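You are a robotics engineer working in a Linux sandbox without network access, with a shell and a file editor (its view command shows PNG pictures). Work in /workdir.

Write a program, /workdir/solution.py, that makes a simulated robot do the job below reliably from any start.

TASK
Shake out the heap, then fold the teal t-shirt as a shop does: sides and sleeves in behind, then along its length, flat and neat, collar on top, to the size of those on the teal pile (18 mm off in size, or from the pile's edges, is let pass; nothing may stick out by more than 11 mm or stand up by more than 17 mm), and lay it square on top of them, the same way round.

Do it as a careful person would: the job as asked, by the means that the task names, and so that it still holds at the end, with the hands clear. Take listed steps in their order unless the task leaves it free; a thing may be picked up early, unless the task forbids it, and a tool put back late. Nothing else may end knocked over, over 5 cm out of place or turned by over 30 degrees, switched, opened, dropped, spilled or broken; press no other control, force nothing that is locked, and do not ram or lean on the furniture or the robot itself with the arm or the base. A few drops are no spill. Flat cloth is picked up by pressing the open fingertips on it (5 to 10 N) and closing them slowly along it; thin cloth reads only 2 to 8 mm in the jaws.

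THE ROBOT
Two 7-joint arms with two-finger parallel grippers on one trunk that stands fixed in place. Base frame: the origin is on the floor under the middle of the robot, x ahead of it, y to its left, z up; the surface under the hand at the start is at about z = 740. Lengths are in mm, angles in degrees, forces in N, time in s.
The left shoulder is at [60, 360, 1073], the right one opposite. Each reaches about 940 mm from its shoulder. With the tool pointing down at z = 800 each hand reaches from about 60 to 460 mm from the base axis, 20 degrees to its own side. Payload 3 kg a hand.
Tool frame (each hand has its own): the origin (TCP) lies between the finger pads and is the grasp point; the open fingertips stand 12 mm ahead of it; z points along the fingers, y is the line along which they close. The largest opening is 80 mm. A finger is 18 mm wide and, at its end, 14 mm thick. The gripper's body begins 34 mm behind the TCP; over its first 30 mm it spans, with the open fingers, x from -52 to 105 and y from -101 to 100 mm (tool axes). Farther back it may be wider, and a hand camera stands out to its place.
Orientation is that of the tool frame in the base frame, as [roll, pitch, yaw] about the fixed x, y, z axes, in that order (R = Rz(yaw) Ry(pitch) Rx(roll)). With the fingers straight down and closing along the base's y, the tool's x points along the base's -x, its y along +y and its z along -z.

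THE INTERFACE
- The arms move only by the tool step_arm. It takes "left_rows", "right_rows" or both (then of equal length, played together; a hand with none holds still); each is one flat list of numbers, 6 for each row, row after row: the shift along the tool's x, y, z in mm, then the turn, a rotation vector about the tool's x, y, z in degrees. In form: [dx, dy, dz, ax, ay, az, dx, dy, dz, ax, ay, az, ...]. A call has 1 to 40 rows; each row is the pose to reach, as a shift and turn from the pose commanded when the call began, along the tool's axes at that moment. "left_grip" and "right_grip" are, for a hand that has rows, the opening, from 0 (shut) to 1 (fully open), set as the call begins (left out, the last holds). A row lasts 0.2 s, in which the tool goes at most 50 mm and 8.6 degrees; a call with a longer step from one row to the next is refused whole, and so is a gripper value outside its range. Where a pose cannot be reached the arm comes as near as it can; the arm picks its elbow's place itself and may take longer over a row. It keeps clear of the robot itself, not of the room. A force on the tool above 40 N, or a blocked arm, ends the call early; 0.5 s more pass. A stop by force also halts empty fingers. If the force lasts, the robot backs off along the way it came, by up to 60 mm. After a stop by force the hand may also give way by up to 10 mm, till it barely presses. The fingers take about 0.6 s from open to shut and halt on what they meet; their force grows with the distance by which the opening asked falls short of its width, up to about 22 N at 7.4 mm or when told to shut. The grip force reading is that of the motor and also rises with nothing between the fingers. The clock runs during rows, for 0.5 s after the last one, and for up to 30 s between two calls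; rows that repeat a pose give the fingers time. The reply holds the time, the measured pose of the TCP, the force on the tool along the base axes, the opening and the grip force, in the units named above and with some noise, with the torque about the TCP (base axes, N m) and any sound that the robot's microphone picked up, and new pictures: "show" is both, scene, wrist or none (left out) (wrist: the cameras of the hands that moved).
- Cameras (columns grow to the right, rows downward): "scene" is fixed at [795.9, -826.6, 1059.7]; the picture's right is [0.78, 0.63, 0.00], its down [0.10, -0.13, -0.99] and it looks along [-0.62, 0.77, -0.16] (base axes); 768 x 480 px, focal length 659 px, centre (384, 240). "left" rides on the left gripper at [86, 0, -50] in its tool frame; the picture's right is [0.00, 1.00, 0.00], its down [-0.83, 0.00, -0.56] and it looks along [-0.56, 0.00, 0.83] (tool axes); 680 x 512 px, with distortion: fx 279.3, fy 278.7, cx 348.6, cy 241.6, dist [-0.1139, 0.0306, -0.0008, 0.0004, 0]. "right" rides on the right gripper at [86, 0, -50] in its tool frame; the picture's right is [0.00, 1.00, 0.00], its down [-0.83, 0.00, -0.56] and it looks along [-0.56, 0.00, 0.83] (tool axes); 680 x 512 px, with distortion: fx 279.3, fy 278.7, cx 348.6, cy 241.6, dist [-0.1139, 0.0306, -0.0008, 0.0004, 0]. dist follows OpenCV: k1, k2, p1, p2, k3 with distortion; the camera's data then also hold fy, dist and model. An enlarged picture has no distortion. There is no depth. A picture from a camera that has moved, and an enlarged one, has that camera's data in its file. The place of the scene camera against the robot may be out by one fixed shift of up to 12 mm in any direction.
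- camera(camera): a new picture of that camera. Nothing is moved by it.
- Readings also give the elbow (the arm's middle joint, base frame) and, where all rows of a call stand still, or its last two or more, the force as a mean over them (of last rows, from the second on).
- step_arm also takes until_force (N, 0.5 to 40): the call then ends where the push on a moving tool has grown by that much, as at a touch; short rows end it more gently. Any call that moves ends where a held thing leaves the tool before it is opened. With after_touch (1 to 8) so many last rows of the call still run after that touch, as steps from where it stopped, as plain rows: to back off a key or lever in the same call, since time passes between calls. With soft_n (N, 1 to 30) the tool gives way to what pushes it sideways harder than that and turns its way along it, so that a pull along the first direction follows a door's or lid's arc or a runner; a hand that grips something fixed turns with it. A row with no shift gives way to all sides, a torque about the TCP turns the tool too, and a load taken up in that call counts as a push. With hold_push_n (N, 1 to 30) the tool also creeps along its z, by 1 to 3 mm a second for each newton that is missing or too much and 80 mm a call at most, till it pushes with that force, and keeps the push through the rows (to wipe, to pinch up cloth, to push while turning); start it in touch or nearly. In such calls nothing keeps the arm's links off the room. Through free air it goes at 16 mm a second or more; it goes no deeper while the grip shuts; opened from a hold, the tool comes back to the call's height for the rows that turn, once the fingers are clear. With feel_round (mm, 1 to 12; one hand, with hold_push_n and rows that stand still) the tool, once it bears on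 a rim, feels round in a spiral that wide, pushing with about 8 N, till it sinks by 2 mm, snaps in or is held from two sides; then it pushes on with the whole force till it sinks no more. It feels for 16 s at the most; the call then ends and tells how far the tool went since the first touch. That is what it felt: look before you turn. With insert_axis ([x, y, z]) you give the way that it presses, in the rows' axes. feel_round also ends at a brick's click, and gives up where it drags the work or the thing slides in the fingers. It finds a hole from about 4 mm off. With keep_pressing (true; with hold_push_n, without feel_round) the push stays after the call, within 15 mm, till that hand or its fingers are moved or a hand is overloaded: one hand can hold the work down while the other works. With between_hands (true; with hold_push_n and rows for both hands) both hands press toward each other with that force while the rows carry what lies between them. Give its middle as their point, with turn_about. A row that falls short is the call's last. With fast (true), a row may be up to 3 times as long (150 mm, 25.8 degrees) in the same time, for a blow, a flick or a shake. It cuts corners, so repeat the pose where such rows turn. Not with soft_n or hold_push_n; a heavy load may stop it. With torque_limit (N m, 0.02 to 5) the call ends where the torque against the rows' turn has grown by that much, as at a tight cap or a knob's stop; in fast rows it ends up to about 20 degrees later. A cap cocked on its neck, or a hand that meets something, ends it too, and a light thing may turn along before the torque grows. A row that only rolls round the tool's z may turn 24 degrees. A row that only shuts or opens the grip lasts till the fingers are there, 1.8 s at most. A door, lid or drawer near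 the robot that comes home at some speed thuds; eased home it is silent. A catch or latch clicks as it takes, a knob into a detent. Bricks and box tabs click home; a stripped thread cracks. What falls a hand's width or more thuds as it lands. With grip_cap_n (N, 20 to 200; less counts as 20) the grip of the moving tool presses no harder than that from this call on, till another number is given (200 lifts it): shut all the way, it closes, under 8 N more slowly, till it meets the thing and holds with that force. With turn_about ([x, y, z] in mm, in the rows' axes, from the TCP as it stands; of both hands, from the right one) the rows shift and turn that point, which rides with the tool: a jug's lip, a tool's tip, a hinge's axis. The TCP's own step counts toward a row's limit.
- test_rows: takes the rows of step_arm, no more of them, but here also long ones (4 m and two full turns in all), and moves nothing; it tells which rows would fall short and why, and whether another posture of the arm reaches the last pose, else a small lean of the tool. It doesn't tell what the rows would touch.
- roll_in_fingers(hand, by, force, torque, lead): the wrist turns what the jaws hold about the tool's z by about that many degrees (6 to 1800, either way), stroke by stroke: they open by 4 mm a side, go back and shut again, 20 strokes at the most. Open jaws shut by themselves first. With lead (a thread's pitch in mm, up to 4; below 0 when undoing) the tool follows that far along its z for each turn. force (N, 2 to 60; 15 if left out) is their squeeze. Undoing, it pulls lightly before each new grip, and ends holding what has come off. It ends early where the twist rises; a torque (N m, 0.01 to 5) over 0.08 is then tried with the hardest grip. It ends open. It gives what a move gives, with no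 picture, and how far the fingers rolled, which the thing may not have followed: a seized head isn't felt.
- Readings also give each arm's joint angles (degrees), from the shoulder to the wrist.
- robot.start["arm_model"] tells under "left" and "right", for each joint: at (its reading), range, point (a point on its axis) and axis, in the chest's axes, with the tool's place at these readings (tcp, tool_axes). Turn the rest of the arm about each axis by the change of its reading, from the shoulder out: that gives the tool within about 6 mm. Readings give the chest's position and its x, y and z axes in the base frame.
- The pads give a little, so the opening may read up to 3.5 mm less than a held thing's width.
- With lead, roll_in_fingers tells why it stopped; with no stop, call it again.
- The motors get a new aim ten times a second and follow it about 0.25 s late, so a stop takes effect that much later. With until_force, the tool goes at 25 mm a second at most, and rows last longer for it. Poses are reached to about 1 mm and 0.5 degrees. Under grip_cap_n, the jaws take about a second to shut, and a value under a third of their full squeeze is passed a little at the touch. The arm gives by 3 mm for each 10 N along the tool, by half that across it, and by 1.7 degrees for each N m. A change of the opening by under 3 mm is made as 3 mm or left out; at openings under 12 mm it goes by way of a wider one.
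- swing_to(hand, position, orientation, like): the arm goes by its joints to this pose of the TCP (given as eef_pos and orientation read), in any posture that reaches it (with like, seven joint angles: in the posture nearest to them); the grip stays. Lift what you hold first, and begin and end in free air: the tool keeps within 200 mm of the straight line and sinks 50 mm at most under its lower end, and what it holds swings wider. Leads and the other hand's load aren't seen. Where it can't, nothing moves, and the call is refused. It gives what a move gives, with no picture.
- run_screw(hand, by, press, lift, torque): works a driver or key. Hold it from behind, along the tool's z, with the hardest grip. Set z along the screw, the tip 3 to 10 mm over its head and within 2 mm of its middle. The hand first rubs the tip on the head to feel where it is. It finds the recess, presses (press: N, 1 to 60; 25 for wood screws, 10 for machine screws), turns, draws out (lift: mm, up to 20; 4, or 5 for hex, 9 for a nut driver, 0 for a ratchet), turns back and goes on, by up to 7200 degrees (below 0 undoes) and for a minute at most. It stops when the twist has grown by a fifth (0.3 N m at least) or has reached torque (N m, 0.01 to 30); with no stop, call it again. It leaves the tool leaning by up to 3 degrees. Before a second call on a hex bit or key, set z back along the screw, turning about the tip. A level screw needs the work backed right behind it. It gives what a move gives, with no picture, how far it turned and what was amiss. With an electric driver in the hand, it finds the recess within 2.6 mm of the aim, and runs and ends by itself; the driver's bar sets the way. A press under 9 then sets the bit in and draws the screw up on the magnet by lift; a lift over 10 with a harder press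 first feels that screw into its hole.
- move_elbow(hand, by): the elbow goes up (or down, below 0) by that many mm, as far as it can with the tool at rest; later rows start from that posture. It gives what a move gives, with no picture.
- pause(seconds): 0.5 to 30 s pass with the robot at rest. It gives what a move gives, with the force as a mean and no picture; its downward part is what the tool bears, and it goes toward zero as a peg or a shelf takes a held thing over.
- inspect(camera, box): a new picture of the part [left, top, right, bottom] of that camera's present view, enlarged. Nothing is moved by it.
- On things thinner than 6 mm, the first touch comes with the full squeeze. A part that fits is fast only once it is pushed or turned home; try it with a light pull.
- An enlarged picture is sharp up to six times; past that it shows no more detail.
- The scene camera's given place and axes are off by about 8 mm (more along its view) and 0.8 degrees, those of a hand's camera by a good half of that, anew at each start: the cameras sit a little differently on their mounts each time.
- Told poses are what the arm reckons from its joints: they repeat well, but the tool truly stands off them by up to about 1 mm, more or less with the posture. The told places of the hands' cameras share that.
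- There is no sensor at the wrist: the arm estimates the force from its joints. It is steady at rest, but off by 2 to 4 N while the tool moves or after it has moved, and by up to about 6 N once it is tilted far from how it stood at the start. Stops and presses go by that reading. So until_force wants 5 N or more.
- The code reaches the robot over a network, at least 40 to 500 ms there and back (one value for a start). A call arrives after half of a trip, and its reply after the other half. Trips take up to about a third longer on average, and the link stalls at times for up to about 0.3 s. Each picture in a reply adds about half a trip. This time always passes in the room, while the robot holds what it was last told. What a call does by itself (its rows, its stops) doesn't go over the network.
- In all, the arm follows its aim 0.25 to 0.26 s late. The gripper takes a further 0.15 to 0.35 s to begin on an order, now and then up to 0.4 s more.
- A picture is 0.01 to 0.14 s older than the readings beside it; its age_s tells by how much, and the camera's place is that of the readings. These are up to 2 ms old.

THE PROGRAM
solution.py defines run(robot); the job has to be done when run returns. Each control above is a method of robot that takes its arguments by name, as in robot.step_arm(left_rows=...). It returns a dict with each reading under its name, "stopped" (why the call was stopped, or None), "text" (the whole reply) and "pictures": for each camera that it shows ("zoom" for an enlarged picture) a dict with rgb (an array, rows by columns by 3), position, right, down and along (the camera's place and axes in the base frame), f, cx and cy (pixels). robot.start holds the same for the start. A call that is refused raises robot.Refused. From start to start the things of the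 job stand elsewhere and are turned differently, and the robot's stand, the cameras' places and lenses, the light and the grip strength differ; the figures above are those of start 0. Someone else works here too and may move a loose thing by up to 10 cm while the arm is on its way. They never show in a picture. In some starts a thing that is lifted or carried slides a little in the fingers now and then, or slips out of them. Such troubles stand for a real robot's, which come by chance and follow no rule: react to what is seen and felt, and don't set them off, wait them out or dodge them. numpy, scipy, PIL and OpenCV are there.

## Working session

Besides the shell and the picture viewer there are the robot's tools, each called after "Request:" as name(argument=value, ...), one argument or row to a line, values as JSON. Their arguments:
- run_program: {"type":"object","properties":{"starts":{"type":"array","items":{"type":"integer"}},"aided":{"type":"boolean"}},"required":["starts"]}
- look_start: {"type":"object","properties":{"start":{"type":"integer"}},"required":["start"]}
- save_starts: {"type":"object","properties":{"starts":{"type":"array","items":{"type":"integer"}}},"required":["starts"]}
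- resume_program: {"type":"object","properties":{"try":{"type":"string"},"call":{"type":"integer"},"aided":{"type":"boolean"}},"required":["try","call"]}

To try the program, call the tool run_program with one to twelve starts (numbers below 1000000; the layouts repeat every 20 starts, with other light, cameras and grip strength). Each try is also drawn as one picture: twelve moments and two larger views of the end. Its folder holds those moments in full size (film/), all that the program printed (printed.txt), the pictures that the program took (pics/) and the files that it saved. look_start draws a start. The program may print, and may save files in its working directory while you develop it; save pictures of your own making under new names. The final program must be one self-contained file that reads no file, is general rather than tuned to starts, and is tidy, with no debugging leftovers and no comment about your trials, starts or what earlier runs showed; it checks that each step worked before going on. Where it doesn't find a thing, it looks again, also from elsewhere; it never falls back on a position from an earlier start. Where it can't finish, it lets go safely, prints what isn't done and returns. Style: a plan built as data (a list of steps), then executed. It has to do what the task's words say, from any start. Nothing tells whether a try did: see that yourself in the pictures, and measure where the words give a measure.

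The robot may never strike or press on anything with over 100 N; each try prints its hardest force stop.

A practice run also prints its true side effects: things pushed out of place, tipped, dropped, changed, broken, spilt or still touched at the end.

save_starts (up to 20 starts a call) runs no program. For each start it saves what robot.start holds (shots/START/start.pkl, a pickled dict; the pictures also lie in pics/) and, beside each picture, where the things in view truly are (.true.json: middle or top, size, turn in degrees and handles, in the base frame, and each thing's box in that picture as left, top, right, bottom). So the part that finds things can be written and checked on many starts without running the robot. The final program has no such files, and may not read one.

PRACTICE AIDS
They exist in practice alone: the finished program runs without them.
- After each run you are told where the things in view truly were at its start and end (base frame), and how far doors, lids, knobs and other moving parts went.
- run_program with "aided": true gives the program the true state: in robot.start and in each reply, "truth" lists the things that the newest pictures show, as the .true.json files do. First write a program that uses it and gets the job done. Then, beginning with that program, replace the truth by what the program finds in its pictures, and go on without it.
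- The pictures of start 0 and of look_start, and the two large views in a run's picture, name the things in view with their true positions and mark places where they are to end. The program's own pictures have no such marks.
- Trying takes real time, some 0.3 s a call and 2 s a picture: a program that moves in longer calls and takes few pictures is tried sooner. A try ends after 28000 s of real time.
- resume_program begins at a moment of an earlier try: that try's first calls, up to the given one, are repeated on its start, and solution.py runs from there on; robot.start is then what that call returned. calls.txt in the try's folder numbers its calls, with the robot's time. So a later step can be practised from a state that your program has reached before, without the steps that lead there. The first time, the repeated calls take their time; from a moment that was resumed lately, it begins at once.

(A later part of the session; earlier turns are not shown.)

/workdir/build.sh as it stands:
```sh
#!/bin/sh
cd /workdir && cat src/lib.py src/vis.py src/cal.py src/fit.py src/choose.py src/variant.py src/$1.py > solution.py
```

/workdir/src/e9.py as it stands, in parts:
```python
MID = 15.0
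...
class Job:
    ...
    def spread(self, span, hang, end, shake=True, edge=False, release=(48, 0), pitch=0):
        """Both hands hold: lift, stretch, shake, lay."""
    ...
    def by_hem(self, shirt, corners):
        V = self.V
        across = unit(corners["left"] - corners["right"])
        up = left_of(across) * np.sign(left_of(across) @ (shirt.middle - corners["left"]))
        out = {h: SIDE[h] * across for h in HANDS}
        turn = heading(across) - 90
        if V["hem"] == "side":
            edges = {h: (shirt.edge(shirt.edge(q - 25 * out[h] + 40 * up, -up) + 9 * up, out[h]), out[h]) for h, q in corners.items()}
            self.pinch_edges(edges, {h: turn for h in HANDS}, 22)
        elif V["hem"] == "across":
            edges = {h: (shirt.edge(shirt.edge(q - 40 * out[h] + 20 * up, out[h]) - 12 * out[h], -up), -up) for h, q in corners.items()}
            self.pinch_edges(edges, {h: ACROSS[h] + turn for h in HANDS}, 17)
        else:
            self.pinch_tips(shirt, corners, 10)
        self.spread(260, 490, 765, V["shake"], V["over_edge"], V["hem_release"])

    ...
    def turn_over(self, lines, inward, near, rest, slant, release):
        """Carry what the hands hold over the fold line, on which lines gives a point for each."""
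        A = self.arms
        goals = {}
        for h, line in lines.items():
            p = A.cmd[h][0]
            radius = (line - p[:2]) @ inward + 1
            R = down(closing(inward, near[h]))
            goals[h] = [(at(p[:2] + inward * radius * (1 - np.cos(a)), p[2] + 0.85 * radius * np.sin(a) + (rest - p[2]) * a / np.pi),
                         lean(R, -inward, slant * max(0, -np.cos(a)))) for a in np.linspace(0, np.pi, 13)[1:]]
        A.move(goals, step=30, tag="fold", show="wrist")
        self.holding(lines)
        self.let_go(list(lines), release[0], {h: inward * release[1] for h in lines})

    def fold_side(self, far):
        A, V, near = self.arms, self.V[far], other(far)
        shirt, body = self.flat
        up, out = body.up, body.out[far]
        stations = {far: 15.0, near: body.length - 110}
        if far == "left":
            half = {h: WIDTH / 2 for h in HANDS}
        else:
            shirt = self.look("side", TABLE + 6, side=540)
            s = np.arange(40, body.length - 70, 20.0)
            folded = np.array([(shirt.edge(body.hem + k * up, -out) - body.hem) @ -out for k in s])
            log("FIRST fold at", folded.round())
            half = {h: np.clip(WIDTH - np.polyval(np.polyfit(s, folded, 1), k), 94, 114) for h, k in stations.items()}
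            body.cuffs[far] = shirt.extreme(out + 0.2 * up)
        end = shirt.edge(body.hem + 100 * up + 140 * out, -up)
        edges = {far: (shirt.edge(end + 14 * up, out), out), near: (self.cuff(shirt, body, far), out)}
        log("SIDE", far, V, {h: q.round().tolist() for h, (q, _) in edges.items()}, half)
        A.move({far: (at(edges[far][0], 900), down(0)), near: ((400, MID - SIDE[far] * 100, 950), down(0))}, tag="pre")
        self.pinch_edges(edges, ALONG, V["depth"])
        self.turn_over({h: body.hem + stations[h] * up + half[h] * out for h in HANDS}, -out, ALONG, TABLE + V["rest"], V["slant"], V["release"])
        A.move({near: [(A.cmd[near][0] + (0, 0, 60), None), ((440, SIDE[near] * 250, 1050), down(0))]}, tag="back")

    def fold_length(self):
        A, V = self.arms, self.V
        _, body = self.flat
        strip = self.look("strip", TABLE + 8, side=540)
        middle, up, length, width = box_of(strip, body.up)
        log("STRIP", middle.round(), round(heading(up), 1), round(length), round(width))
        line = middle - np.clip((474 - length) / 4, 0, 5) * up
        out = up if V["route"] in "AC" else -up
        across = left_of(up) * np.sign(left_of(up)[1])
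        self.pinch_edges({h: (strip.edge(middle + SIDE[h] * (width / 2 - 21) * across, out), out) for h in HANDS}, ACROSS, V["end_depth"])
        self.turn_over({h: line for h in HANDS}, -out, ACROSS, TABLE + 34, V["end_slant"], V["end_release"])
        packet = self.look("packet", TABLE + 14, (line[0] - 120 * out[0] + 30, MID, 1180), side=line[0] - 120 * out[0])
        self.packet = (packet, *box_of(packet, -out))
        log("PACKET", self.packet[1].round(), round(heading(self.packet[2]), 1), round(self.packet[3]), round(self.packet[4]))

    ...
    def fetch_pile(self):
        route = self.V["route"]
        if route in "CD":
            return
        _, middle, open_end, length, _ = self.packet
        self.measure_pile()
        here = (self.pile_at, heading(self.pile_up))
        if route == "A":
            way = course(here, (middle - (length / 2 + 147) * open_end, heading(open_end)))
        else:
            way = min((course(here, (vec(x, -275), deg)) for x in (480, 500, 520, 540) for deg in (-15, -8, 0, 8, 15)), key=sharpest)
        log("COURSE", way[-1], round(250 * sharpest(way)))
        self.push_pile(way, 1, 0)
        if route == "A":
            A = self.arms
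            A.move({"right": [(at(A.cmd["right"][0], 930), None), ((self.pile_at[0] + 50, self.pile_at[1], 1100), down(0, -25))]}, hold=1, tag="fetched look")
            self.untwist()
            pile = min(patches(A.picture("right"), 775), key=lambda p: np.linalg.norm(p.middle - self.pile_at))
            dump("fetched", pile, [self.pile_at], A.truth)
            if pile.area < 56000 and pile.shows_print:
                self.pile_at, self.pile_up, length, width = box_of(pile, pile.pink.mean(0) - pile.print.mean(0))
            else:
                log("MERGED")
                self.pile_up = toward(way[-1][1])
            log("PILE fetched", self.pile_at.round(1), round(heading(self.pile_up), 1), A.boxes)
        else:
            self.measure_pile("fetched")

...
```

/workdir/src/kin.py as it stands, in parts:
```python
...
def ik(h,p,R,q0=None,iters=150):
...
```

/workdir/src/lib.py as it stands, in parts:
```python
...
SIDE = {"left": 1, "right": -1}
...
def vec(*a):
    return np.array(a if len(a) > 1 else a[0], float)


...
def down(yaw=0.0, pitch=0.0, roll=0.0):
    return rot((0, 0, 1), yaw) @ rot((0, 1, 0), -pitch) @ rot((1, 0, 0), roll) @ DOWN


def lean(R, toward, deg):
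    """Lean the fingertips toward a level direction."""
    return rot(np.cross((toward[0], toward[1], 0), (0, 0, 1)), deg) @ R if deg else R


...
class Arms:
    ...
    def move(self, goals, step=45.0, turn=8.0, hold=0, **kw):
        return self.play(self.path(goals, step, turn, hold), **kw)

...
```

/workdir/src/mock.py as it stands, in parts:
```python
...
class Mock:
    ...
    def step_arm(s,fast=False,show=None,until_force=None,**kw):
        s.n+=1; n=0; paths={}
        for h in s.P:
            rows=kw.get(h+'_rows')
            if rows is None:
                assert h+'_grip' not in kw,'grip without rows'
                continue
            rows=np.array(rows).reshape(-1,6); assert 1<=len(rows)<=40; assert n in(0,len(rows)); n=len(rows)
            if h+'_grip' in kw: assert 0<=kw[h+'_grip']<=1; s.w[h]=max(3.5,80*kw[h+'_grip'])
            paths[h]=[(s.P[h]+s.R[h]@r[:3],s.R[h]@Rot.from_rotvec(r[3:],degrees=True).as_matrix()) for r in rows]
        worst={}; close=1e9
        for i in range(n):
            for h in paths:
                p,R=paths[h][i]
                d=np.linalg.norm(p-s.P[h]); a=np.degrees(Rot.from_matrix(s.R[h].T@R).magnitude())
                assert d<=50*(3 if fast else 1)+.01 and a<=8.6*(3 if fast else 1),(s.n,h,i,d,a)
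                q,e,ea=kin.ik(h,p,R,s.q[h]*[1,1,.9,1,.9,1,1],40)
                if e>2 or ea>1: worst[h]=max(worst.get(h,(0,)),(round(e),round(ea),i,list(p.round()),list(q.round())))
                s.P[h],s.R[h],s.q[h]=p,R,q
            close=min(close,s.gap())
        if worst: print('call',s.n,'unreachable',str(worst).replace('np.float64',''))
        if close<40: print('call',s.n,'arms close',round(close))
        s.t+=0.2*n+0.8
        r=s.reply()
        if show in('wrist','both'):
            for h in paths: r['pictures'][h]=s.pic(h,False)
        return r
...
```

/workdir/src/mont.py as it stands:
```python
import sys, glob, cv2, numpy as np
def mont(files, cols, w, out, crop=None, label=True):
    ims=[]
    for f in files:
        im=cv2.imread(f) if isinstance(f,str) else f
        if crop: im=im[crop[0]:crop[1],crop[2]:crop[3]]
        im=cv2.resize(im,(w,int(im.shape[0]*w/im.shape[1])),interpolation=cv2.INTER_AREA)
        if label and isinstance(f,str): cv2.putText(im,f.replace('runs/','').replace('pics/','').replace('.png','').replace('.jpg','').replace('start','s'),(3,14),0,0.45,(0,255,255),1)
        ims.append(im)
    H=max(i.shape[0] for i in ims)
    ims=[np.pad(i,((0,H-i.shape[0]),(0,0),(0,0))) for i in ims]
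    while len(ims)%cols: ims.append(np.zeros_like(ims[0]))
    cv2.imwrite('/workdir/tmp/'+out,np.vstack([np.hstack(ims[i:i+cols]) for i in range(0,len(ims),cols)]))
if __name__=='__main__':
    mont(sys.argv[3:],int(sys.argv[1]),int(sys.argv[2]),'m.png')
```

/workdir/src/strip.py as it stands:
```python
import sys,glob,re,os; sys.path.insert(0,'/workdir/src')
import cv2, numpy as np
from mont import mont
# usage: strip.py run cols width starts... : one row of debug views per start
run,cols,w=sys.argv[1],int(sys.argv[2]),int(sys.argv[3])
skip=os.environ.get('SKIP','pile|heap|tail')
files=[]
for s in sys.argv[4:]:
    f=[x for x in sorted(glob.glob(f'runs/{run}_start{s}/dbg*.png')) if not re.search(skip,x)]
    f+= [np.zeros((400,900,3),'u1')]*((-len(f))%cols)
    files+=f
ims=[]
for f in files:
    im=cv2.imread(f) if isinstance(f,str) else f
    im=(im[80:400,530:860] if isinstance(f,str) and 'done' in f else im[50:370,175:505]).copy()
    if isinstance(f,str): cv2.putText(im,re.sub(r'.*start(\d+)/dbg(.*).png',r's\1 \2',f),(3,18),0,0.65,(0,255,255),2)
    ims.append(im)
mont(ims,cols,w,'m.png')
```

```bash
cd /workdir && python3 - <<'E'
s=open('src/e9.py').read()
s=s.replace('A.move({near: [(A.cmd[near][0] + (0, 0, 60), None), ((440, SIDE[near] * 250, 1050), down(0))]}, tag="back")','A.move({near: [((420, SIDE[near] * 230, 880), down(0)), ((440, SIDE[near] * 300, 1050), None)]}, tag="back")')
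s=s.replace('self.spread(260, 490, 765,','self.spread(260, 490, 750,')
s=s.replace('lean(R, -inward, slant * max(0, -np.cos(a))))','lean(R, -inward, slant * (p[0] + 2 * radius * inward[0] < 600) * max(0, -np.cos(a))))')
s=s.replace('(line[0] - 120 * out[0] + 30, MID, 1180)','(min(line[0] - 120 * out[0] + 40, 590), MID, 1180)')
s=s.replace('vec(x, -275), deg)) for x in (480, 500, 520, 540) for deg in (-15, -8, 0, 8, 15)','vec(x, -258), deg)) for x in (460, 480, 500) for deg in (-12, -6, 0, 6, 12)')
open('src/e9.py','w').write(s)
s=open('src/mock.py').read()
s=s.replace('775-','760-')
s=s.replace("q,e,ea=kin.ik(h,p,R,s.q[h]*[1,1,.9,1,.9,1,1],40)","q,e,ea=kin.ik(h,p,R,s.q[h]*[1,1,.9,1,.9,1,1],40)\n                if e>2 or ea>1:\n                    alt=kin.ik(h,p,R,np.array([0,10,0,110,0,80,s.q[h][6]],float),150)\n                    if alt[1]<e: q,e,ea=alt")
open('src/mock.py','w').write(s)
E
./build.sh e9
P="heap heap heap tailR tailL T open drawn side2 strip2"
python3 src/mock.py 0 $P far far far@375,15 none@375,15 none@375,15 none | grep -v "close 3"; grep -E "^(FAILED|TROUBLE|COURSE|PACKET|MERGED)" tmp/mock/log.txt | cut -c1-220
python3 src/mock.py 5 $P near near near@480,-258 none@480,-258 none@480,-258 none| grep -v "close 3"; grep -E "^(FAILED|TROUBLE|COURSE|PACKET)" tmp/mock/log.txt | cut -c1-220
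python3 src/mock.py 10 $P far none; grep -E "^(FAILED|TROUBLE|COURSE|PACKET)" tmp/mock/log.txt | cut -c1-220
python3 src/mock.py 7 heap heap heap tailR tailL hem tailL tri blob tailR tailL T open drawn side2 strip2 near none; grep -E "^(FAILED|TROUBLE|COURSE|PACKET|STATE)" tmp/mock/log.txt | cut -c1-220
```

```text
call 56 arms close 5
call 59 arms close -21
call 68 arms close 27
call 69 arms close 25
call 70 arms close -16
calls 137 time 332
PACKET [638.  16.] -0.0 235 207
COURSE (array([373.5,  16. ]), 1.4210854715202004e-14) 14
call 55 arms close 5
call 58 arms close -19
call 67 arms close 27
call 68 arms close 26
call 69 arms close -18
call 96 unreachable {'left': (3, 0, 16, [(639.0), (-179.0), (1032.0)], [(43.0), (60.0), (-0.0), (31.0), (0.0), (89.0), (-47.0)])}
calls 134 time 329
PACKET [394.  16.] 180.0 231 207
COURSE (array([ 480., -258.]), 0.0) 2
call 56 arms close 5
call 57 arms close 32
call 58 arms close 30
call 59 arms close -21
call 67 arms close 3
call 68 arms close 27
call 69 arms close 26
call 70 arms close -18
calls 116 time 280
PACKET [638.  16.] -0.0 235 207
call 103 arms close 6
call 104 arms close 31
call 105 arms close 30
call 106 arms close -19
call 114 arms close 4
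call 115 arms close 27
call 116 arms close 26
call 117 arms close -17
calls 163 time 409
STATE diagonal area 165408.0 w342-346 m0.8 L488 r201,199 True print True
STATE swap area 95652.0 w220-488 m9.7 L257 r251,285 False print False
STATE hem area 27632.0 w0-234 m11.4 L123 r104,120 False print False
STATE hang area 40068.0 w0-392 m6.3 L152 r235,208 False print False
STATE hang area 179336.0 w342-346 m0.8 L487 r262,262 True print False
PACKET [394.  16.] -180.0 231 207
```

Request:
run_program(
  starts=[0,1,2,3,4,5,6,7,8,9,10,11],
  aided=true,
)

```text
start 0: the program ran to its end; ended at 436 s after 134 calls; force stops 2, the hardest at 40 N; side effects: class pile was pushed out of place; picture: runs/013_start0/film.png
truly, at the start (base frame, mm): teal t-shirt middle [497.0, -275.0, 775.0], its own corners (two of the hem, then the upper outer ends) [[416.0, -270.0, 742.0], [492.0, -252.0, 741.0], [514.0, -373.0, 741.0], [436.0, -202.0, 743.0]], the middle of its top edge [588.0, -328.0, 741.0], 17% lying open; folded teal t-shirt middle [474.0, -704.0, 771.0], turned -102.0 degrees; folded teal t-shirt middle [484.0, -707.0, 750.0], turned -105.0 degrees
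truly, at the end (base frame, mm): teal t-shirt middle [672.0, 46.0, 756.0], its own corners (two of the hem, then the upper outer ends) [[757.0, 65.0, 755.0], [741.0, 12.0, 750.0], [633.0, 18.0, 745.0], [651.0, 51.0, 748.0]], the middle of its top edge [794.0, 44.0, 753.0], 27% lying open; folded teal t-shirt middle [479.0, -417.0, 771.0], turned -79.0 degrees; folded teal t-shirt middle [491.0, -413.0, 750.0], turned -81.0 degrees

start 1: the program ran to its end; ended at 414 s after 168 calls; force stops 1, the hardest at 40 N; side effects: none; picture: runs/013_start1/film.png
truly, at the start (base frame, mm): teal t-shirt middle [480.0, -295.0, 775.0], its own corners (two of the hem, then the upper outer ends) [[560.0, -299.0, 742.0], [484.0, -318.0, 741.0], [462.0, -197.0, 741.0], [540.0, -368.0, 743.0]], the middle of its top edge [388.0, -242.0, 741.0], 17% lying open; folded teal t-shirt middle [455.0, -744.0, 771.0], turned -90.0 degrees; folded teal t-shirt middle [464.0, -740.0, 750.0], turned -92.0 degrees
truly, at the end (base frame, mm): teal t-shirt middle [685.0, 7.0, 747.0], its own corners (two of the hem, then the upper outer ends) [[484.0, -67.0, 742.0], [749.0, -197.0, 761.0], [541.0, -76.0, 741.0], [679.0, 248.0, 745.0]], the middle of its top edge [673.0, 173.0, 742.0], 50% lying open; icing leaflet middle [937.0, 397.0, 873.0], turned -90.0 degrees

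start 2: the program ran to its end; ended at 238 s after 92 calls; force stops 0; side effects: none; picture: runs/013_start2/film.png
truly, at the start (base frame, mm): teal t-shirt middle [480.0, -295.0, 775.0], its own corners (two of the hem, then the upper outer ends) [[560.0, -299.0, 742.0], [484.0, -318.0, 741.0], [462.0, -197.0, 741.0], [540.0, -368.0, 743.0]], the middle of its top edge [388.0, -242.0, 741.0], 17% lying open; folded teal t-shirt middle [498.0, -617.0, 771.0], turned -68.0 degrees; folded teal t-shirt middle [506.0, -607.0, 750.0], turned -70.0 degrees
truly, at the end (base frame, mm): teal t-shirt middle [554.0, -25.0, 746.0], its own corners (two of the hem, then the upper outer ends) [[806.0, 65.0, 761.0], [790.0, -170.0, 753.0], [430.0, -242.0, 755.0], [442.0, -37.0, 749.0]], the middle of its top edge [342.0, 2.0, 742.0], 73% lying open; icing leaflet middle [937.0, 397.0, 873.0], turned -90.0 degrees

start 3: the program ran to its end; ended at 199 s after 72 calls; force stops 0; side effects: none; picture: runs/013_start3/film.png
truly, at the start (base frame, mm): teal t-shirt middle [480.0, -295.0, 775.0], its own corners (two of the hem, then the upper outer ends) [[560.0, -299.0, 742.0], [484.0, -318.0, 741.0], [462.0, -197.0, 741.0], [540.0, -368.0, 743.0]], the middle of its top edge [388.0, -242.0, 741.0], 17% lying open; folded teal t-shirt middle [455.0, -730.0, 771.0], turned -115.0 degrees; folded teal t-shirt middle [465.0, -725.0, 750.0], turned -118.0 degrees
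truly, at the end (base frame, mm): teal t-shirt middle [546.0, -18.0, 746.0], its own corners (two of the hem, then the upper outer ends) [[740.0, 24.0, 754.0], [742.0, -139.0, 764.0], [427.0, -245.0, 748.0], [435.0, -45.0, 748.0]], the middle of its top edge [328.0, 12.0, 742.0], 67% lying open; gingerbread leaflet middle [937.0, -345.0, 873.0], turned -90.0 degrees

start 4: the program ran to its end; ended at 273 s after 96 calls; force stops 1, the hardest at 40 N; side effects: class pile was pushed out of place; picture: runs/013_start4/film.png
truly, at the start (base frame, mm): teal t-shirt middle [480.0, -295.0, 775.0], its own corners (two of the hem, then the upper outer ends) [[560.0, -299.0, 742.0], [484.0, -318.0, 741.0], [462.0, -197.0, 741.0], [540.0, -368.0, 743.0]], the middle of its top edge [388.0, -242.0, 741.0], 17% lying open; folded teal t-shirt middle [529.0, -652.0, 771.0], turned -72.0 degrees; folded teal t-shirt middle [538.0, -639.0, 750.0], turned -75.0 degrees
truly, at the end (base frame, mm): teal t-shirt middle [644.0, 26.0, 754.0], its own corners (two of the hem, then the upper outer ends) [[755.0, 57.0, 755.0], [755.0, -14.0, 754.0], [653.0, 17.0, 745.0], [645.0, 10.0, 766.0]], the middle of its top edge [731.0, 11.0, 766.0], 27% lying open; folded teal t-shirt middle [410.0, -256.0, 771.0], turned -74.0 degrees; folded teal t-shirt middle [422.0, -252.0, 750.0], turned -75.0 degrees

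start 5: the program ran to its end; ended at 159 s after 58 calls; force stops 0; side effects: none; picture: runs/013_start5/film.png
truly, at the start (base frame, mm): teal t-shirt middle [480.0, -295.0, 775.0], its own corners (two of the hem, then the upper outer ends) [[560.0, -299.0, 742.0], [484.0, -318.0, 741.0], [462.0, -197.0, 741.0], [540.0, -368.0, 743.0]], the middle of its top edge [388.0, -242.0, 741.0], 17% lying open; folded teal t-shirt middle [523.0, -676.0, 771.0], turned -83.0 degrees; folded teal t-shirt middle [535.0, -666.0, 750.0], turned -86.0 degrees
truly, at the end (base frame, mm): teal t-shirt middle [551.0, 44.0, 745.0], its own corners (two of the hem, then the upper outer ends) [[767.0, 195.0, 768.0], [769.0, -130.0, 764.0], [402.0, -174.0, 758.0], [463.0, 311.0, 758.0]], the middle of its top edge [354.0, 60.0, 742.0], 85% lying open; icing leaflet middle [937.0, 397.0, 873.0], turned -90.0 degrees

start 6: the program ran to its end; ended at 456 s after 161 calls; force stops 0; side effects: none; picture: runs/013_start6/film.png
truly, at the start (base frame, mm): teal t-shirt middle [497.0, -275.0, 775.0], its own corners (two of the hem, then the upper outer ends) [[416.0, -270.0, 742.0], [492.0, -252.0, 741.0], [514.0, -373.0, 741.0], [436.0, -202.0, 743.0]], the middle of its top edge [588.0, -328.0, 741.0], 17% lying open; folded teal t-shirt middle [564.0, -666.0, 771.0], turned -86.0 degrees; folded teal t-shirt middle [575.0, -658.0, 750.0], turned -88.0 degrees
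truly, at the end (base frame, mm): teal t-shirt middle [597.0, -653.0, 800.0], its own corners (two of the hem, then the upper outer ends) [[707.0, -580.0, 747.0], [715.0, -671.0, 749.0], [594.0, -613.0, 802.0], [638.0, -666.0, 808.0]], the middle of its top edge [679.0, -673.0, 808.0], 21% lying open; gingerbread leaflet middle [937.0, -345.0, 873.0], turned -90.0 degrees

start 7: the program ran to its end; ended at 226 s after 76 calls; force stops 0; side effects: none; picture: runs/013_start7/film.png
truly, at the start (base frame, mm): teal t-shirt middle [480.0, -295.0, 775.0], its own corners (two of the hem, then the upper outer ends) [[560.0, -299.0, 742.0], [484.0, -318.0, 741.0], [462.0, -197.0, 741.0], [540.0, -368.0, 743.0]], the middle of its top edge [388.0, -242.0, 741.0], 17% lying open; folded teal t-shirt middle [489.0, -641.0, 771.0], turned -90.0 degrees; folded teal t-shirt middle [498.0, -637.0, 750.0], turned -93.0 degrees
truly, at the end (base frame, mm): teal t-shirt middle [518.0, -45.0, 746.0], its own corners (two of the hem, then the upper outer ends) [[753.0, 22.0, 754.0], [772.0, -165.0, 756.0], [430.0, -251.0, 744.0], [397.0, -64.0, 766.0]], the middle of its top edge [297.0, -40.0, 742.0], 69% lying open; gingerbread leaflet middle [937.0, -345.0, 873.0], turned -90.0 degrees

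start 8: the program ran to its end; ended at 417 s after 154 calls; force stops 1, the hardest at 40 N; side effects: none; picture: runs/013_start8/film.png
truly, at the start (base frame, mm): teal t-shirt middle [497.0, -275.0, 775.0], its own corners (two of the hem, then the upper outer ends) [[416.0, -270.0, 742.0], [492.0, -252.0, 741.0], [514.0, -373.0, 741.0], [436.0, -202.0, 743.0]], the middle of its top edge [588.0, -328.0, 741.0], 17% lying open; folded teal t-shirt middle [520.0, -689.0, 771.0], turned -111.0 degrees; folded teal t-shirt middle [530.0, -686.0, 750.0], turned -113.0 degrees
truly, at the end (base frame, mm): teal t-shirt middle [551.0, 5.0, 746.0], its own corners (two of the hem, then the upper outer ends) [[762.0, 178.0, 767.0], [736.0, -135.0, 765.0], [409.0, -156.0, 762.0], [445.0, 206.0, 749.0]], the middle of its top edge [327.0, 1.0, 742.0], 82% lying open; gingerbread leaflet middle [937.0, -345.0, 873.0], turned -90.0 degrees; icing leaflet middle [937.0, 397.0, 873.0], turned -90.0 degrees

start 9: the program ran to its end; ended at 298 s after 103 calls; force stops 1, the hardest at 40 N; side effects: class pile was pushed out of place; picture: runs/013_start9/film.png
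truly, at the start (base frame, mm): teal t-shirt middle [497.0, -275.0, 775.0], its own corners (two of the hem, then the upper outer ends) [[416.0, -270.0, 742.0], [492.0, -252.0, 741.0], [514.0, -373.0, 741.0], [436.0, -202.0, 743.0]], the middle of its top edge [588.0, -328.0, 741.0], 17% lying open
truly, at the end (base frame, mm): teal t-shirt middle [432.0, 28.0, 753.0], its own corners (two of the hem, then the upper outer ends) [[353.0, 95.0, 772.0], [303.0, -13.0, 748.0], [437.0, 42.0, 761.0], [409.0, -28.0, 750.0]], the middle of its top edge [325.0, 46.0, 742.0], 27% lying open; folded teal t-shirt middle [485.0, -394.0, 771.0], turned -90.0 degrees; folded teal t-shirt middle [494.0, -398.0, 750.0], turned -91.0 degrees

start 10: the program ran to its end; ended at 276 s after 103 calls; force stops 0; side effects: none; picture: runs/013_start10/film.png
truly, at the start (base frame, mm): teal t-shirt middle [497.0, -275.0, 775.0], its own corners (two of the hem, then the upper outer ends) [[416.0, -270.0, 742.0], [492.0, -252.0, 741.0], [514.0, -373.0, 741.0], [436.0, -202.0, 743.0]], the middle of its top edge [588.0, -328.0, 741.0], 17% lying open; folded teal t-shirt middle [480.0, -622.0, 771.0], turned -99.0 degrees; folded teal t-shirt middle [489.0, -626.0, 750.0], turned -101.0 degrees
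truly, at the end (base frame, mm): teal t-shirt middle [501.0, -2.0, 748.0], its own corners (two of the hem, then the upper outer ends) [[746.0, 40.0, 751.0], [741.0, -20.0, 747.0], [349.0, -16.0, 755.0], [364.0, -15.0, 747.0]], the middle of its top edge [295.0, -12.0, 742.0], 52% lying open

start 11: the program ran to its end; ended at 333 s after 119 calls; force stops 0; side effects: none; picture: runs/013_start11/film.png
truly, at the start (base frame, mm): teal t-shirt middle [480.0, -295.0, 775.0], its own corners (two of the hem, then the upper outer ends) [[560.0, -299.0, 742.0], [484.0, -318.0, 741.0], [462.0, -197.0, 741.0], [540.0, -368.0, 743.0]], the middle of its top edge [388.0, -242.0, 741.0], 17% lying open; folded teal t-shirt middle [481.0, -679.0, 771.0], turned -108.0 degrees; folded teal t-shirt middle [491.0, -678.0, 750.0], turned -111.0 degrees
truly, at the end (base frame, mm): teal t-shirt middle [536.0, -696.0, 795.0], its own corners (two of the hem, then the upper outer ends) [[617.0, -682.0, 744.0], [581.0, -781.0, 749.0], [579.0, -808.0, 741.0], [569.0, -732.0, 803.0]], the middle of its top edge [584.0, -708.0, 785.0], 25% lying open
```

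```bash
cd /workdir; for k in 0 1 2 3 4 5 6 7 8 9 10 11; do echo "== $k"; grep -E "^(STATE|FAILED|TROUBLE|COURSE|PACKET|STRIP|FIRST|   next|MISSED|MERGED|untwist|PILE (f|l|s|d))|BARE|RESHUT" runs/013_start$k/log.txt | cut -c1-170; done
```

```text
== 0
#22 RESHUT t=64.5 wall=337 stop=None
STATE diagonal area 99268.0 w260-464 m6.1 L258 r248,231 False print True
   next sleeves [[718.0, 286.0], [518.0, -186.0]]
STATE sleeves area 129460.0 w343-445 m7.2 L358 r268,269 False print True
   next hem [[396.0, 176.0], [386.0, -154.0]]
STATE hem area 152096.0 w334-338 m2.3 L445 r219,221 True print True
STATE swap area 110996.0 w261-466 m6.7 L303 r237,223 False print False
   next sleeves [[400.0, -28.0], [750.0, 280.0]]
STATE sleeves area 126168.0 w322-412 m6.7 L371 r213,235 False print False
   next hem [[406.0, 210.0], [402.0, -122.0]]
STATE hem area 160044.0 w336-344 m4.9 L450 r240,266 True print False
FIRST fold at [ 78.  82.  84.  83.  85.  86.  86.  90.  90.  91.  93.  92.  94.  98.
STRIP [554.  47.] 178.0 440 201
PACKET [684.  48.] 1.4 225 216
COURSE (array([424.26091461,  41.86028807]), 1.3923745582541898) 19
FAILED stopped in row 23 (right hand): the force on the tool passed its limit at 40 N (the readings are from after the stop); the commanded pose is now the measured one
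== 1
#27 BARE t=77.4 wall=528 stop=None
STATE diagonal area 96988.0 w275-459 m7.8 L319 r220,309 False print False
   next hang [[758.0, -250.0]]
#39 BARE t=110.2 wall=749 stop=None
STATE hang area 92428.0 w206-520 m9.4 L251 r246,263 False print False
   next sleeves [[462.0, -48.0], [760.0, 252.0]]
#56 BARE t=158.7 wall=1111 stop=None
STATE sleeves area 96088.0 w245-344 m8.0 L377 r241,116 False print False
   next hang [[744.0, 254.0]]
STATE hang area 86704.0 w189-438 m8.4 L244 r231,186 False print False
   next hang [[754.0, 260.0]]
#85 BARE t=239.6 wall=1661 stop=None
#98 BARE t=278.1 wall=1857 stop=None
STATE hang area 88384.0 w251-376 m6.6 L296 r147,194 False print False
   next hang [[788.0, 252.0]]
#110 BARE t=308.0 wall=1961 stop=None
TROUBLE the cloth did not come into the jaws
STATE trouble area 88464.0 w250-374 m6.7 L297 r151,190 False print False
   next hang [[788.0, 252.0]]
#119 BARE t=324.0 wall=1985 stop=None
TROUBLE the cloth did not come into the jaws
STATE trouble area 88360.0 w251-373 m6.6 L297 r152,188 False print False
   next hang [[788.0, 252.0]]
TROUBLE the cloth did not come into the jaws
STATE trouble area 88416.0 w250-372 m6.6 L297 r151,190 False print False
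   next hang [[784.0, 254.0]]
TROUBLE the cloth did not come into the jaws
STATE trouble area 88380.0 w250-374 m6.6 L297 r152,188 False print False
   next hang [[788.0, 252.0]]
#144 BARE t=372.0 wall=2062 stop=None
TROUBLE the cloth did not come into the jaws
STATE trouble area 88344.0 w250-375 m6.7 L296 r148,192 False print False
   next hang [[788.0, 252.0]]
#153 BARE t=388.4 wall=2096 stop=None
TROUBLE the cloth did not come into the jaws
STATE trouble area 88384.0 w249-377 m6.7 L294 r149,191 False print False
   next hang [[786.0, 252.0]]
#162 BARE t=404.7 wall=2137 stop=None
TROUBLE the cloth did not come into the jaws
FAILED the shirt would not lie flat
== 2
STATE diagonal area 81656.0 w216-392 m8.1 L255 r309,185 False print False
   next hang [[744.0, 268.0]]
#38 BARE t=101.4 wall=769 stop=None
STATE hang area 121620.0 w328-489 m5.2 L312 r242,271 False print False
   next sleeves [[406.0, -70.0], [786.0, 306.0]]
STATE sleeves area 129960.0 w347-453 m7.8 L355 r268,269 False print False
   next hem [[390.0, 180.0], [380.0, -150.0]]
STATE hem area 163764.0 w332-340 m2.6 L487 r250,218 True print False
STATE drawn area 166108.0 w332-350 m1.4 L466 r270,244 True print False
FAILED the left hand did not get there
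== 3
STATE diagonal area 135436.0 w344-484 m7.3 L383 r207,295 False print False
   next hem [[386.0, 198.0], [382.0, -144.0]]
STATE hem area 153188.0 w330-340 m5.9 L461 r223,248 True print False
STATE drawn area 161052.0 w337-353 m4.7 L449 r264,264 True print False
FIRST fold at [82. 85. 87. 89. 91. 93. 95. 95. 97. 97. 95. 95. 94. 94. 94. 94. 94.]
FAILED the left hand did not get there
== 4
STATE diagonal area 115872.0 w328-451 m5.5 L302 r210,304 False print False
   next sleeves [[420.0, -128.0], [748.0, 274.0]]
#38 BARE t=104.2 wall=756 stop=None
STATE sleeves area 126460.0 w346-440 m6.9 L352 r216,276 False print False
   next hem [[408.0, 196.0], [388.0, -138.0]]
STATE hem area 176824.0 w346-348 m2.6 L489 r264,262 True print False
FIRST fold at [104. 106. 106. 108. 108. 109. 107. 108. 108. 106. 106. 106. 104. 104.
STRIP [527.  39.] 174.2 481 201
PACKET [650.  26.] -5.0 225 210
COURSE (array([391.70054995,  48.88476538]), -5.0497735325629804) 15
FAILED stopped in row 6 (right hand): the force on the tool passed its limit at 40 N (the readings are from after the stop); the commanded pose is now the measured one
== 5
STATE diagonal area 117632.0 w345-362 m6.8 L333 r203,232 False print False
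   next hem [[442.0, 188.0], [434.0, -140.0]]
STATE hem area 156672.0 w326-339 m6.4 L447 r193,273 True print False
STATE drawn area 150712.0 w337-348 m1.5 L427 r267,243 True print False
FAILED the right hand did not get there
== 6
#21 BARE t=53.2 wall=281 stop=None
STATE diagonal area 124544.0 w335-480 m5.0 L333 r251,266 False print True
   next sleeves [[396.0, -114.0], [736.0, 258.0]]
STATE sleeves area 128776.0 w340-454 m7.3 L364 r267,264 False print True
   next hem [[402.0, 174.0], [390.0, -144.0]]
STATE hem area 156804.0 w334-342 m2.2 L449 r216,262 True print True
STATE swap area 107812.0 w326-496 m5.7 L290 r234,330 False print False
   next sleeves [[750.0, 306.0], [432.0, -96.0]]
#78 BARE t=223.4 wall=1429 stop=None
STATE sleeves area 127112.0 w343-439 m8.0 L376 r211,289 False print False
   next hem [[416.0, 198.0], [388.0, -134.0]]
STATE hem area 152380.0 w332-338 m4.9 L451 r228,226 True print False
STATE drawn area 146652.0 w336-343 m1.8 L429 r243,249 True print False
FIRST fold at [72. 73. 74. 74. 75. 76. 76. 75. 73. 72. 71. 71. 70. 71. 69. 66.]
STRIP [545.  36.] 176.8 423 189
PACKET [702.  28.] -3.5 203 196
PILE laid [ 582.3 -664.5] 7.9 256 191 [([564.0, -666.0, 771.0], 4.0, 0), ([575.0, -658.0, 750.0], 2.0, 0)]
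untwist right [-13.5, 32.6, -17.6, 67.4, -2.8, 102.9, -30.4]
PILE smoothed [ 590.3 -663.7] 2.7 267 190 [([564.0, -666.0, 771.0], 4.0, 0), ([575.0, -658.0, 750.0], 2.0, 0)]
== 7
#21 BARE t=57.6 wall=353 stop=None
STATE diagonal area 109536.0 w346-446 m5.7 L302 r216,337 False print False
   next sleeves [[752.0, 286.0], [438.0, -90.0]]
STATE sleeves area 127744.0 w337-467 m7.6 L373 r275,224 False print False
   next hem [[406.0, 198.0], [416.0, -144.0]]
STATE hem area 164816.0 w334-340 m3.1 L470 r262,254 True print False
untwist right [32.7, 18.4, 7.1, 53.4, 10.0, 121.1, 43.9]
FIRST fold at [84. 84. 81. 82. 81. 80. 80. 78. 76. 75. 72. 70. 68. 67. 65. 65. 65. 65.
FAILED the left hand did not get there
== 8
STATE diagonal area 95004.0 w228-490 m8.4 L258 r223,273 False print False
   next sleeves [[462.0, -16.0], [696.0, 290.0]]
STATE sleeves area 124980.0 w322-444 m7.1 L368 r218,254 False print False
   next hem [[424.0, 216.0], [402.0, -122.0]]
STATE hem area 151512.0 w328-340 m3.4 L460 r205,218 True print False
STATE drawn area 138504.0 w330-348 m1.4 L404 r251,265 False print False
   next sleeves [[432.0, 290.0], [428.0, -228.0]]
#69 BARE t=190.3 wall=1292 stop=None
STATE sleeves area 128860.0 w348-450 m7.5 L354 r274,270 False print False
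   next hem [[414.0, 186.0], [418.0, -152.0]]
#81 BARE t=221.9 wall=1504 stop=None
STATE hem area 145656.0 w326-337 m4.5 L452 r186,224 True print False
STATE drawn area 149216.0 w332-349 m1.3 L421 r252,269 False print False
   next sleeves [[450.0, 270.0], [416.0, -250.0]]
#102 BARE t=275.6 wall=1754 stop=None
STATE sleeves area 125972.0 w351-437 m8.2 L349 r224,310 False print False
   next hem [[420.0, 214.0], [392.0, -118.0]]
STATE hem area 148576.0 w327-339 m4.1 L453 r208,219 True print False
STATE drawn area 146912.0 w336-352 m1.4 L415 r261,264 False print False
   next sleeves [[460.0, 274.0], [428.0, -250.0]]
#134 BARE t=360.0 wall=2077 stop=None
STATE sleeves area 125060.0 w350-444 m7.8 L346 r206,282 False print False
   next hem [[422.0, 194.0], [412.0, -140.0]]
FAILED the shirt would not lie flat
== 9
STATE diagonal area 102896.0 w269-452 m7.5 L292 r219,270 False print False
   next sleeves [[744.0, 246.0], [418.0, -8.0]]
STATE sleeves area 132900.0 w327-368 m7.4 L388 r185,235 False print False
   next hem [[360.0, 206.0], [384.0, -128.0]]
STATE hem area 151668.0 w338-344 m4.8 L455 r225,211 True print False
STATE drawn area 155248.0 w340-350 m2.5 L434 r266,256 True print False
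FIRST fold at [77. 80. 84. 86. 87. 90. 92. 93. 92. 94. 93. 95. 94. 96. 96. 97. 99.]
untwist left [44.1, -45.7, -50.6, 142.9, -35.2, 73.5, -14.9]
STRIP [535.  10.] 170.8 447 215
PACKET [425.  32.] 169.0 225 221
COURSE (array([ 500., -258.]), -6.0) 5
FAILED stopped in row 27 (right hand): the force on the tool passed its limit at 40 N (the readings are from after the stop); the commanded pose is now the measured one
== 10
STATE diagonal area 109180.0 w334-470 m6.4 L296 r229,326 False print False
   next sleeves [[434.0, -94.0], [742.0, 294.0]]
STATE sleeves area 132540.0 w346-423 m7.7 L387 r218,284 False print False
   next hem [[408.0, 198.0], [388.0, -142.0]]
STATE hem area 168268.0 w343-348 m2.2 L487 r226,210 True print False
STATE drawn area 162220.0 w341-349 m2.0 L477 r230,214 True print False
MISSED edge
FIRST fold at [102. 101.  99. 101. 100.  98. 100.  98.  98.  94.  93.  92.  87.  86.
untwist left [45.2, -46.4, -51.2, 142.6, -35.7, 74.4, -14.5]
STRIP [517.   2.] -179.1 467 204
MISSED edge
MISSED edge
FAILED the edge did not come into the jaws
== 11
STATE diagonal area 114292.0 w340-447 m5.7 L318 r206,299 False print False
   next sleeves [[434.0, -84.0], [742.0, 292.0]]
STATE sleeves area 126428.0 w353-423 m8.1 L348 r206,310 False print False
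   next hem [[444.0, 238.0], [390.0, -102.0]]
STATE hem area 170308.0 w336-346 m3.7 L488 r265,218 True print False
STATE drawn area 171096.0 w338-346 m3.3 L483 r264,225 True print False
FIRST fold at [100. 102. 101. 101. 101. 100. 100.  98.  97.  97.  96.  96.  96.  97.
untwist left [44.9, -45.8, -51.1, 142.5, -35.6, 74.2, -14.4]
STRIP [548.  40.] 177.7 478 205
PACKET [425.  46.] 176.5 239 210
PILE smoothed [ 501.2 -687.8] -22.8 261 202 [([481.0, -679.0, 771.0], -18.0, 0), ([490.0, -678.0, 750.0], -21.0, 0)]
```

```bash
cd /workdir && SKIP='pile|heap|tail|laid|smoothed|fetched' python3 src/strip.py 013 8 240 0 1 2 3 4 5
```

```text
(no output)
```

View /workdir/tmp/m.png

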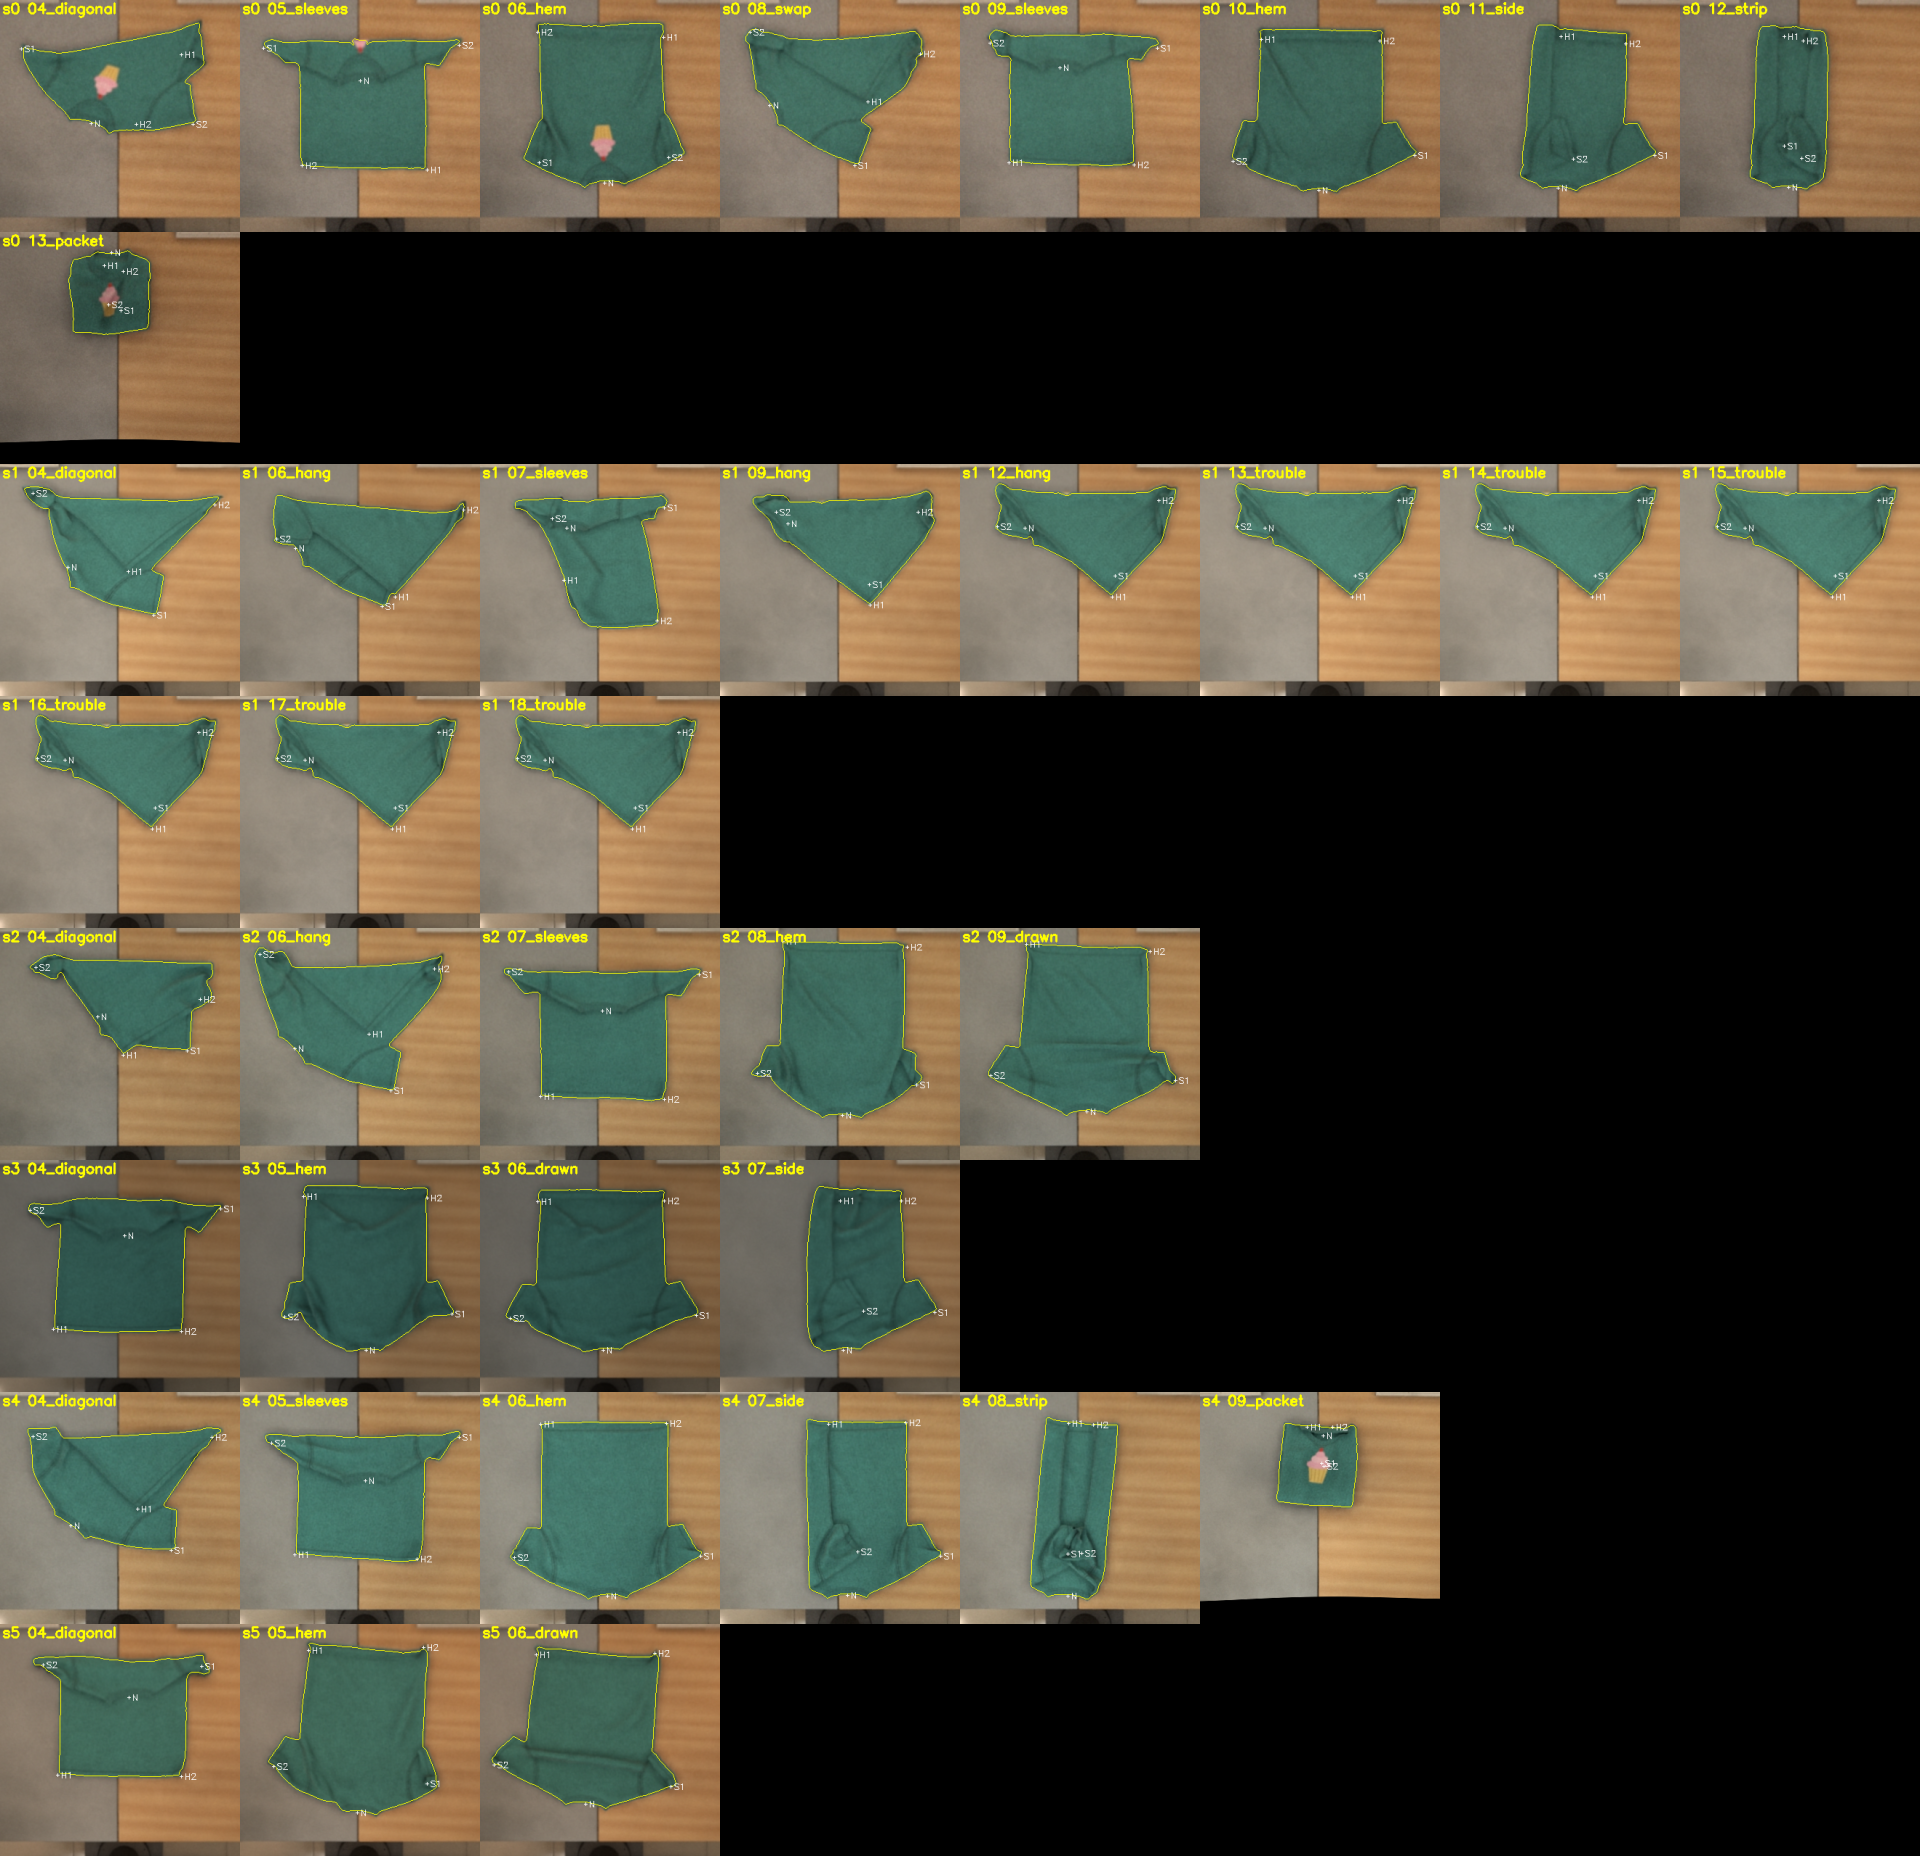

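```bash
cd /workdir && SKIP='pile|heap|tail|laid|smoothed|fetched' python3 src/strip.py 013 8 240 6 7 8 9 10 11
```

```text
(no output)
```

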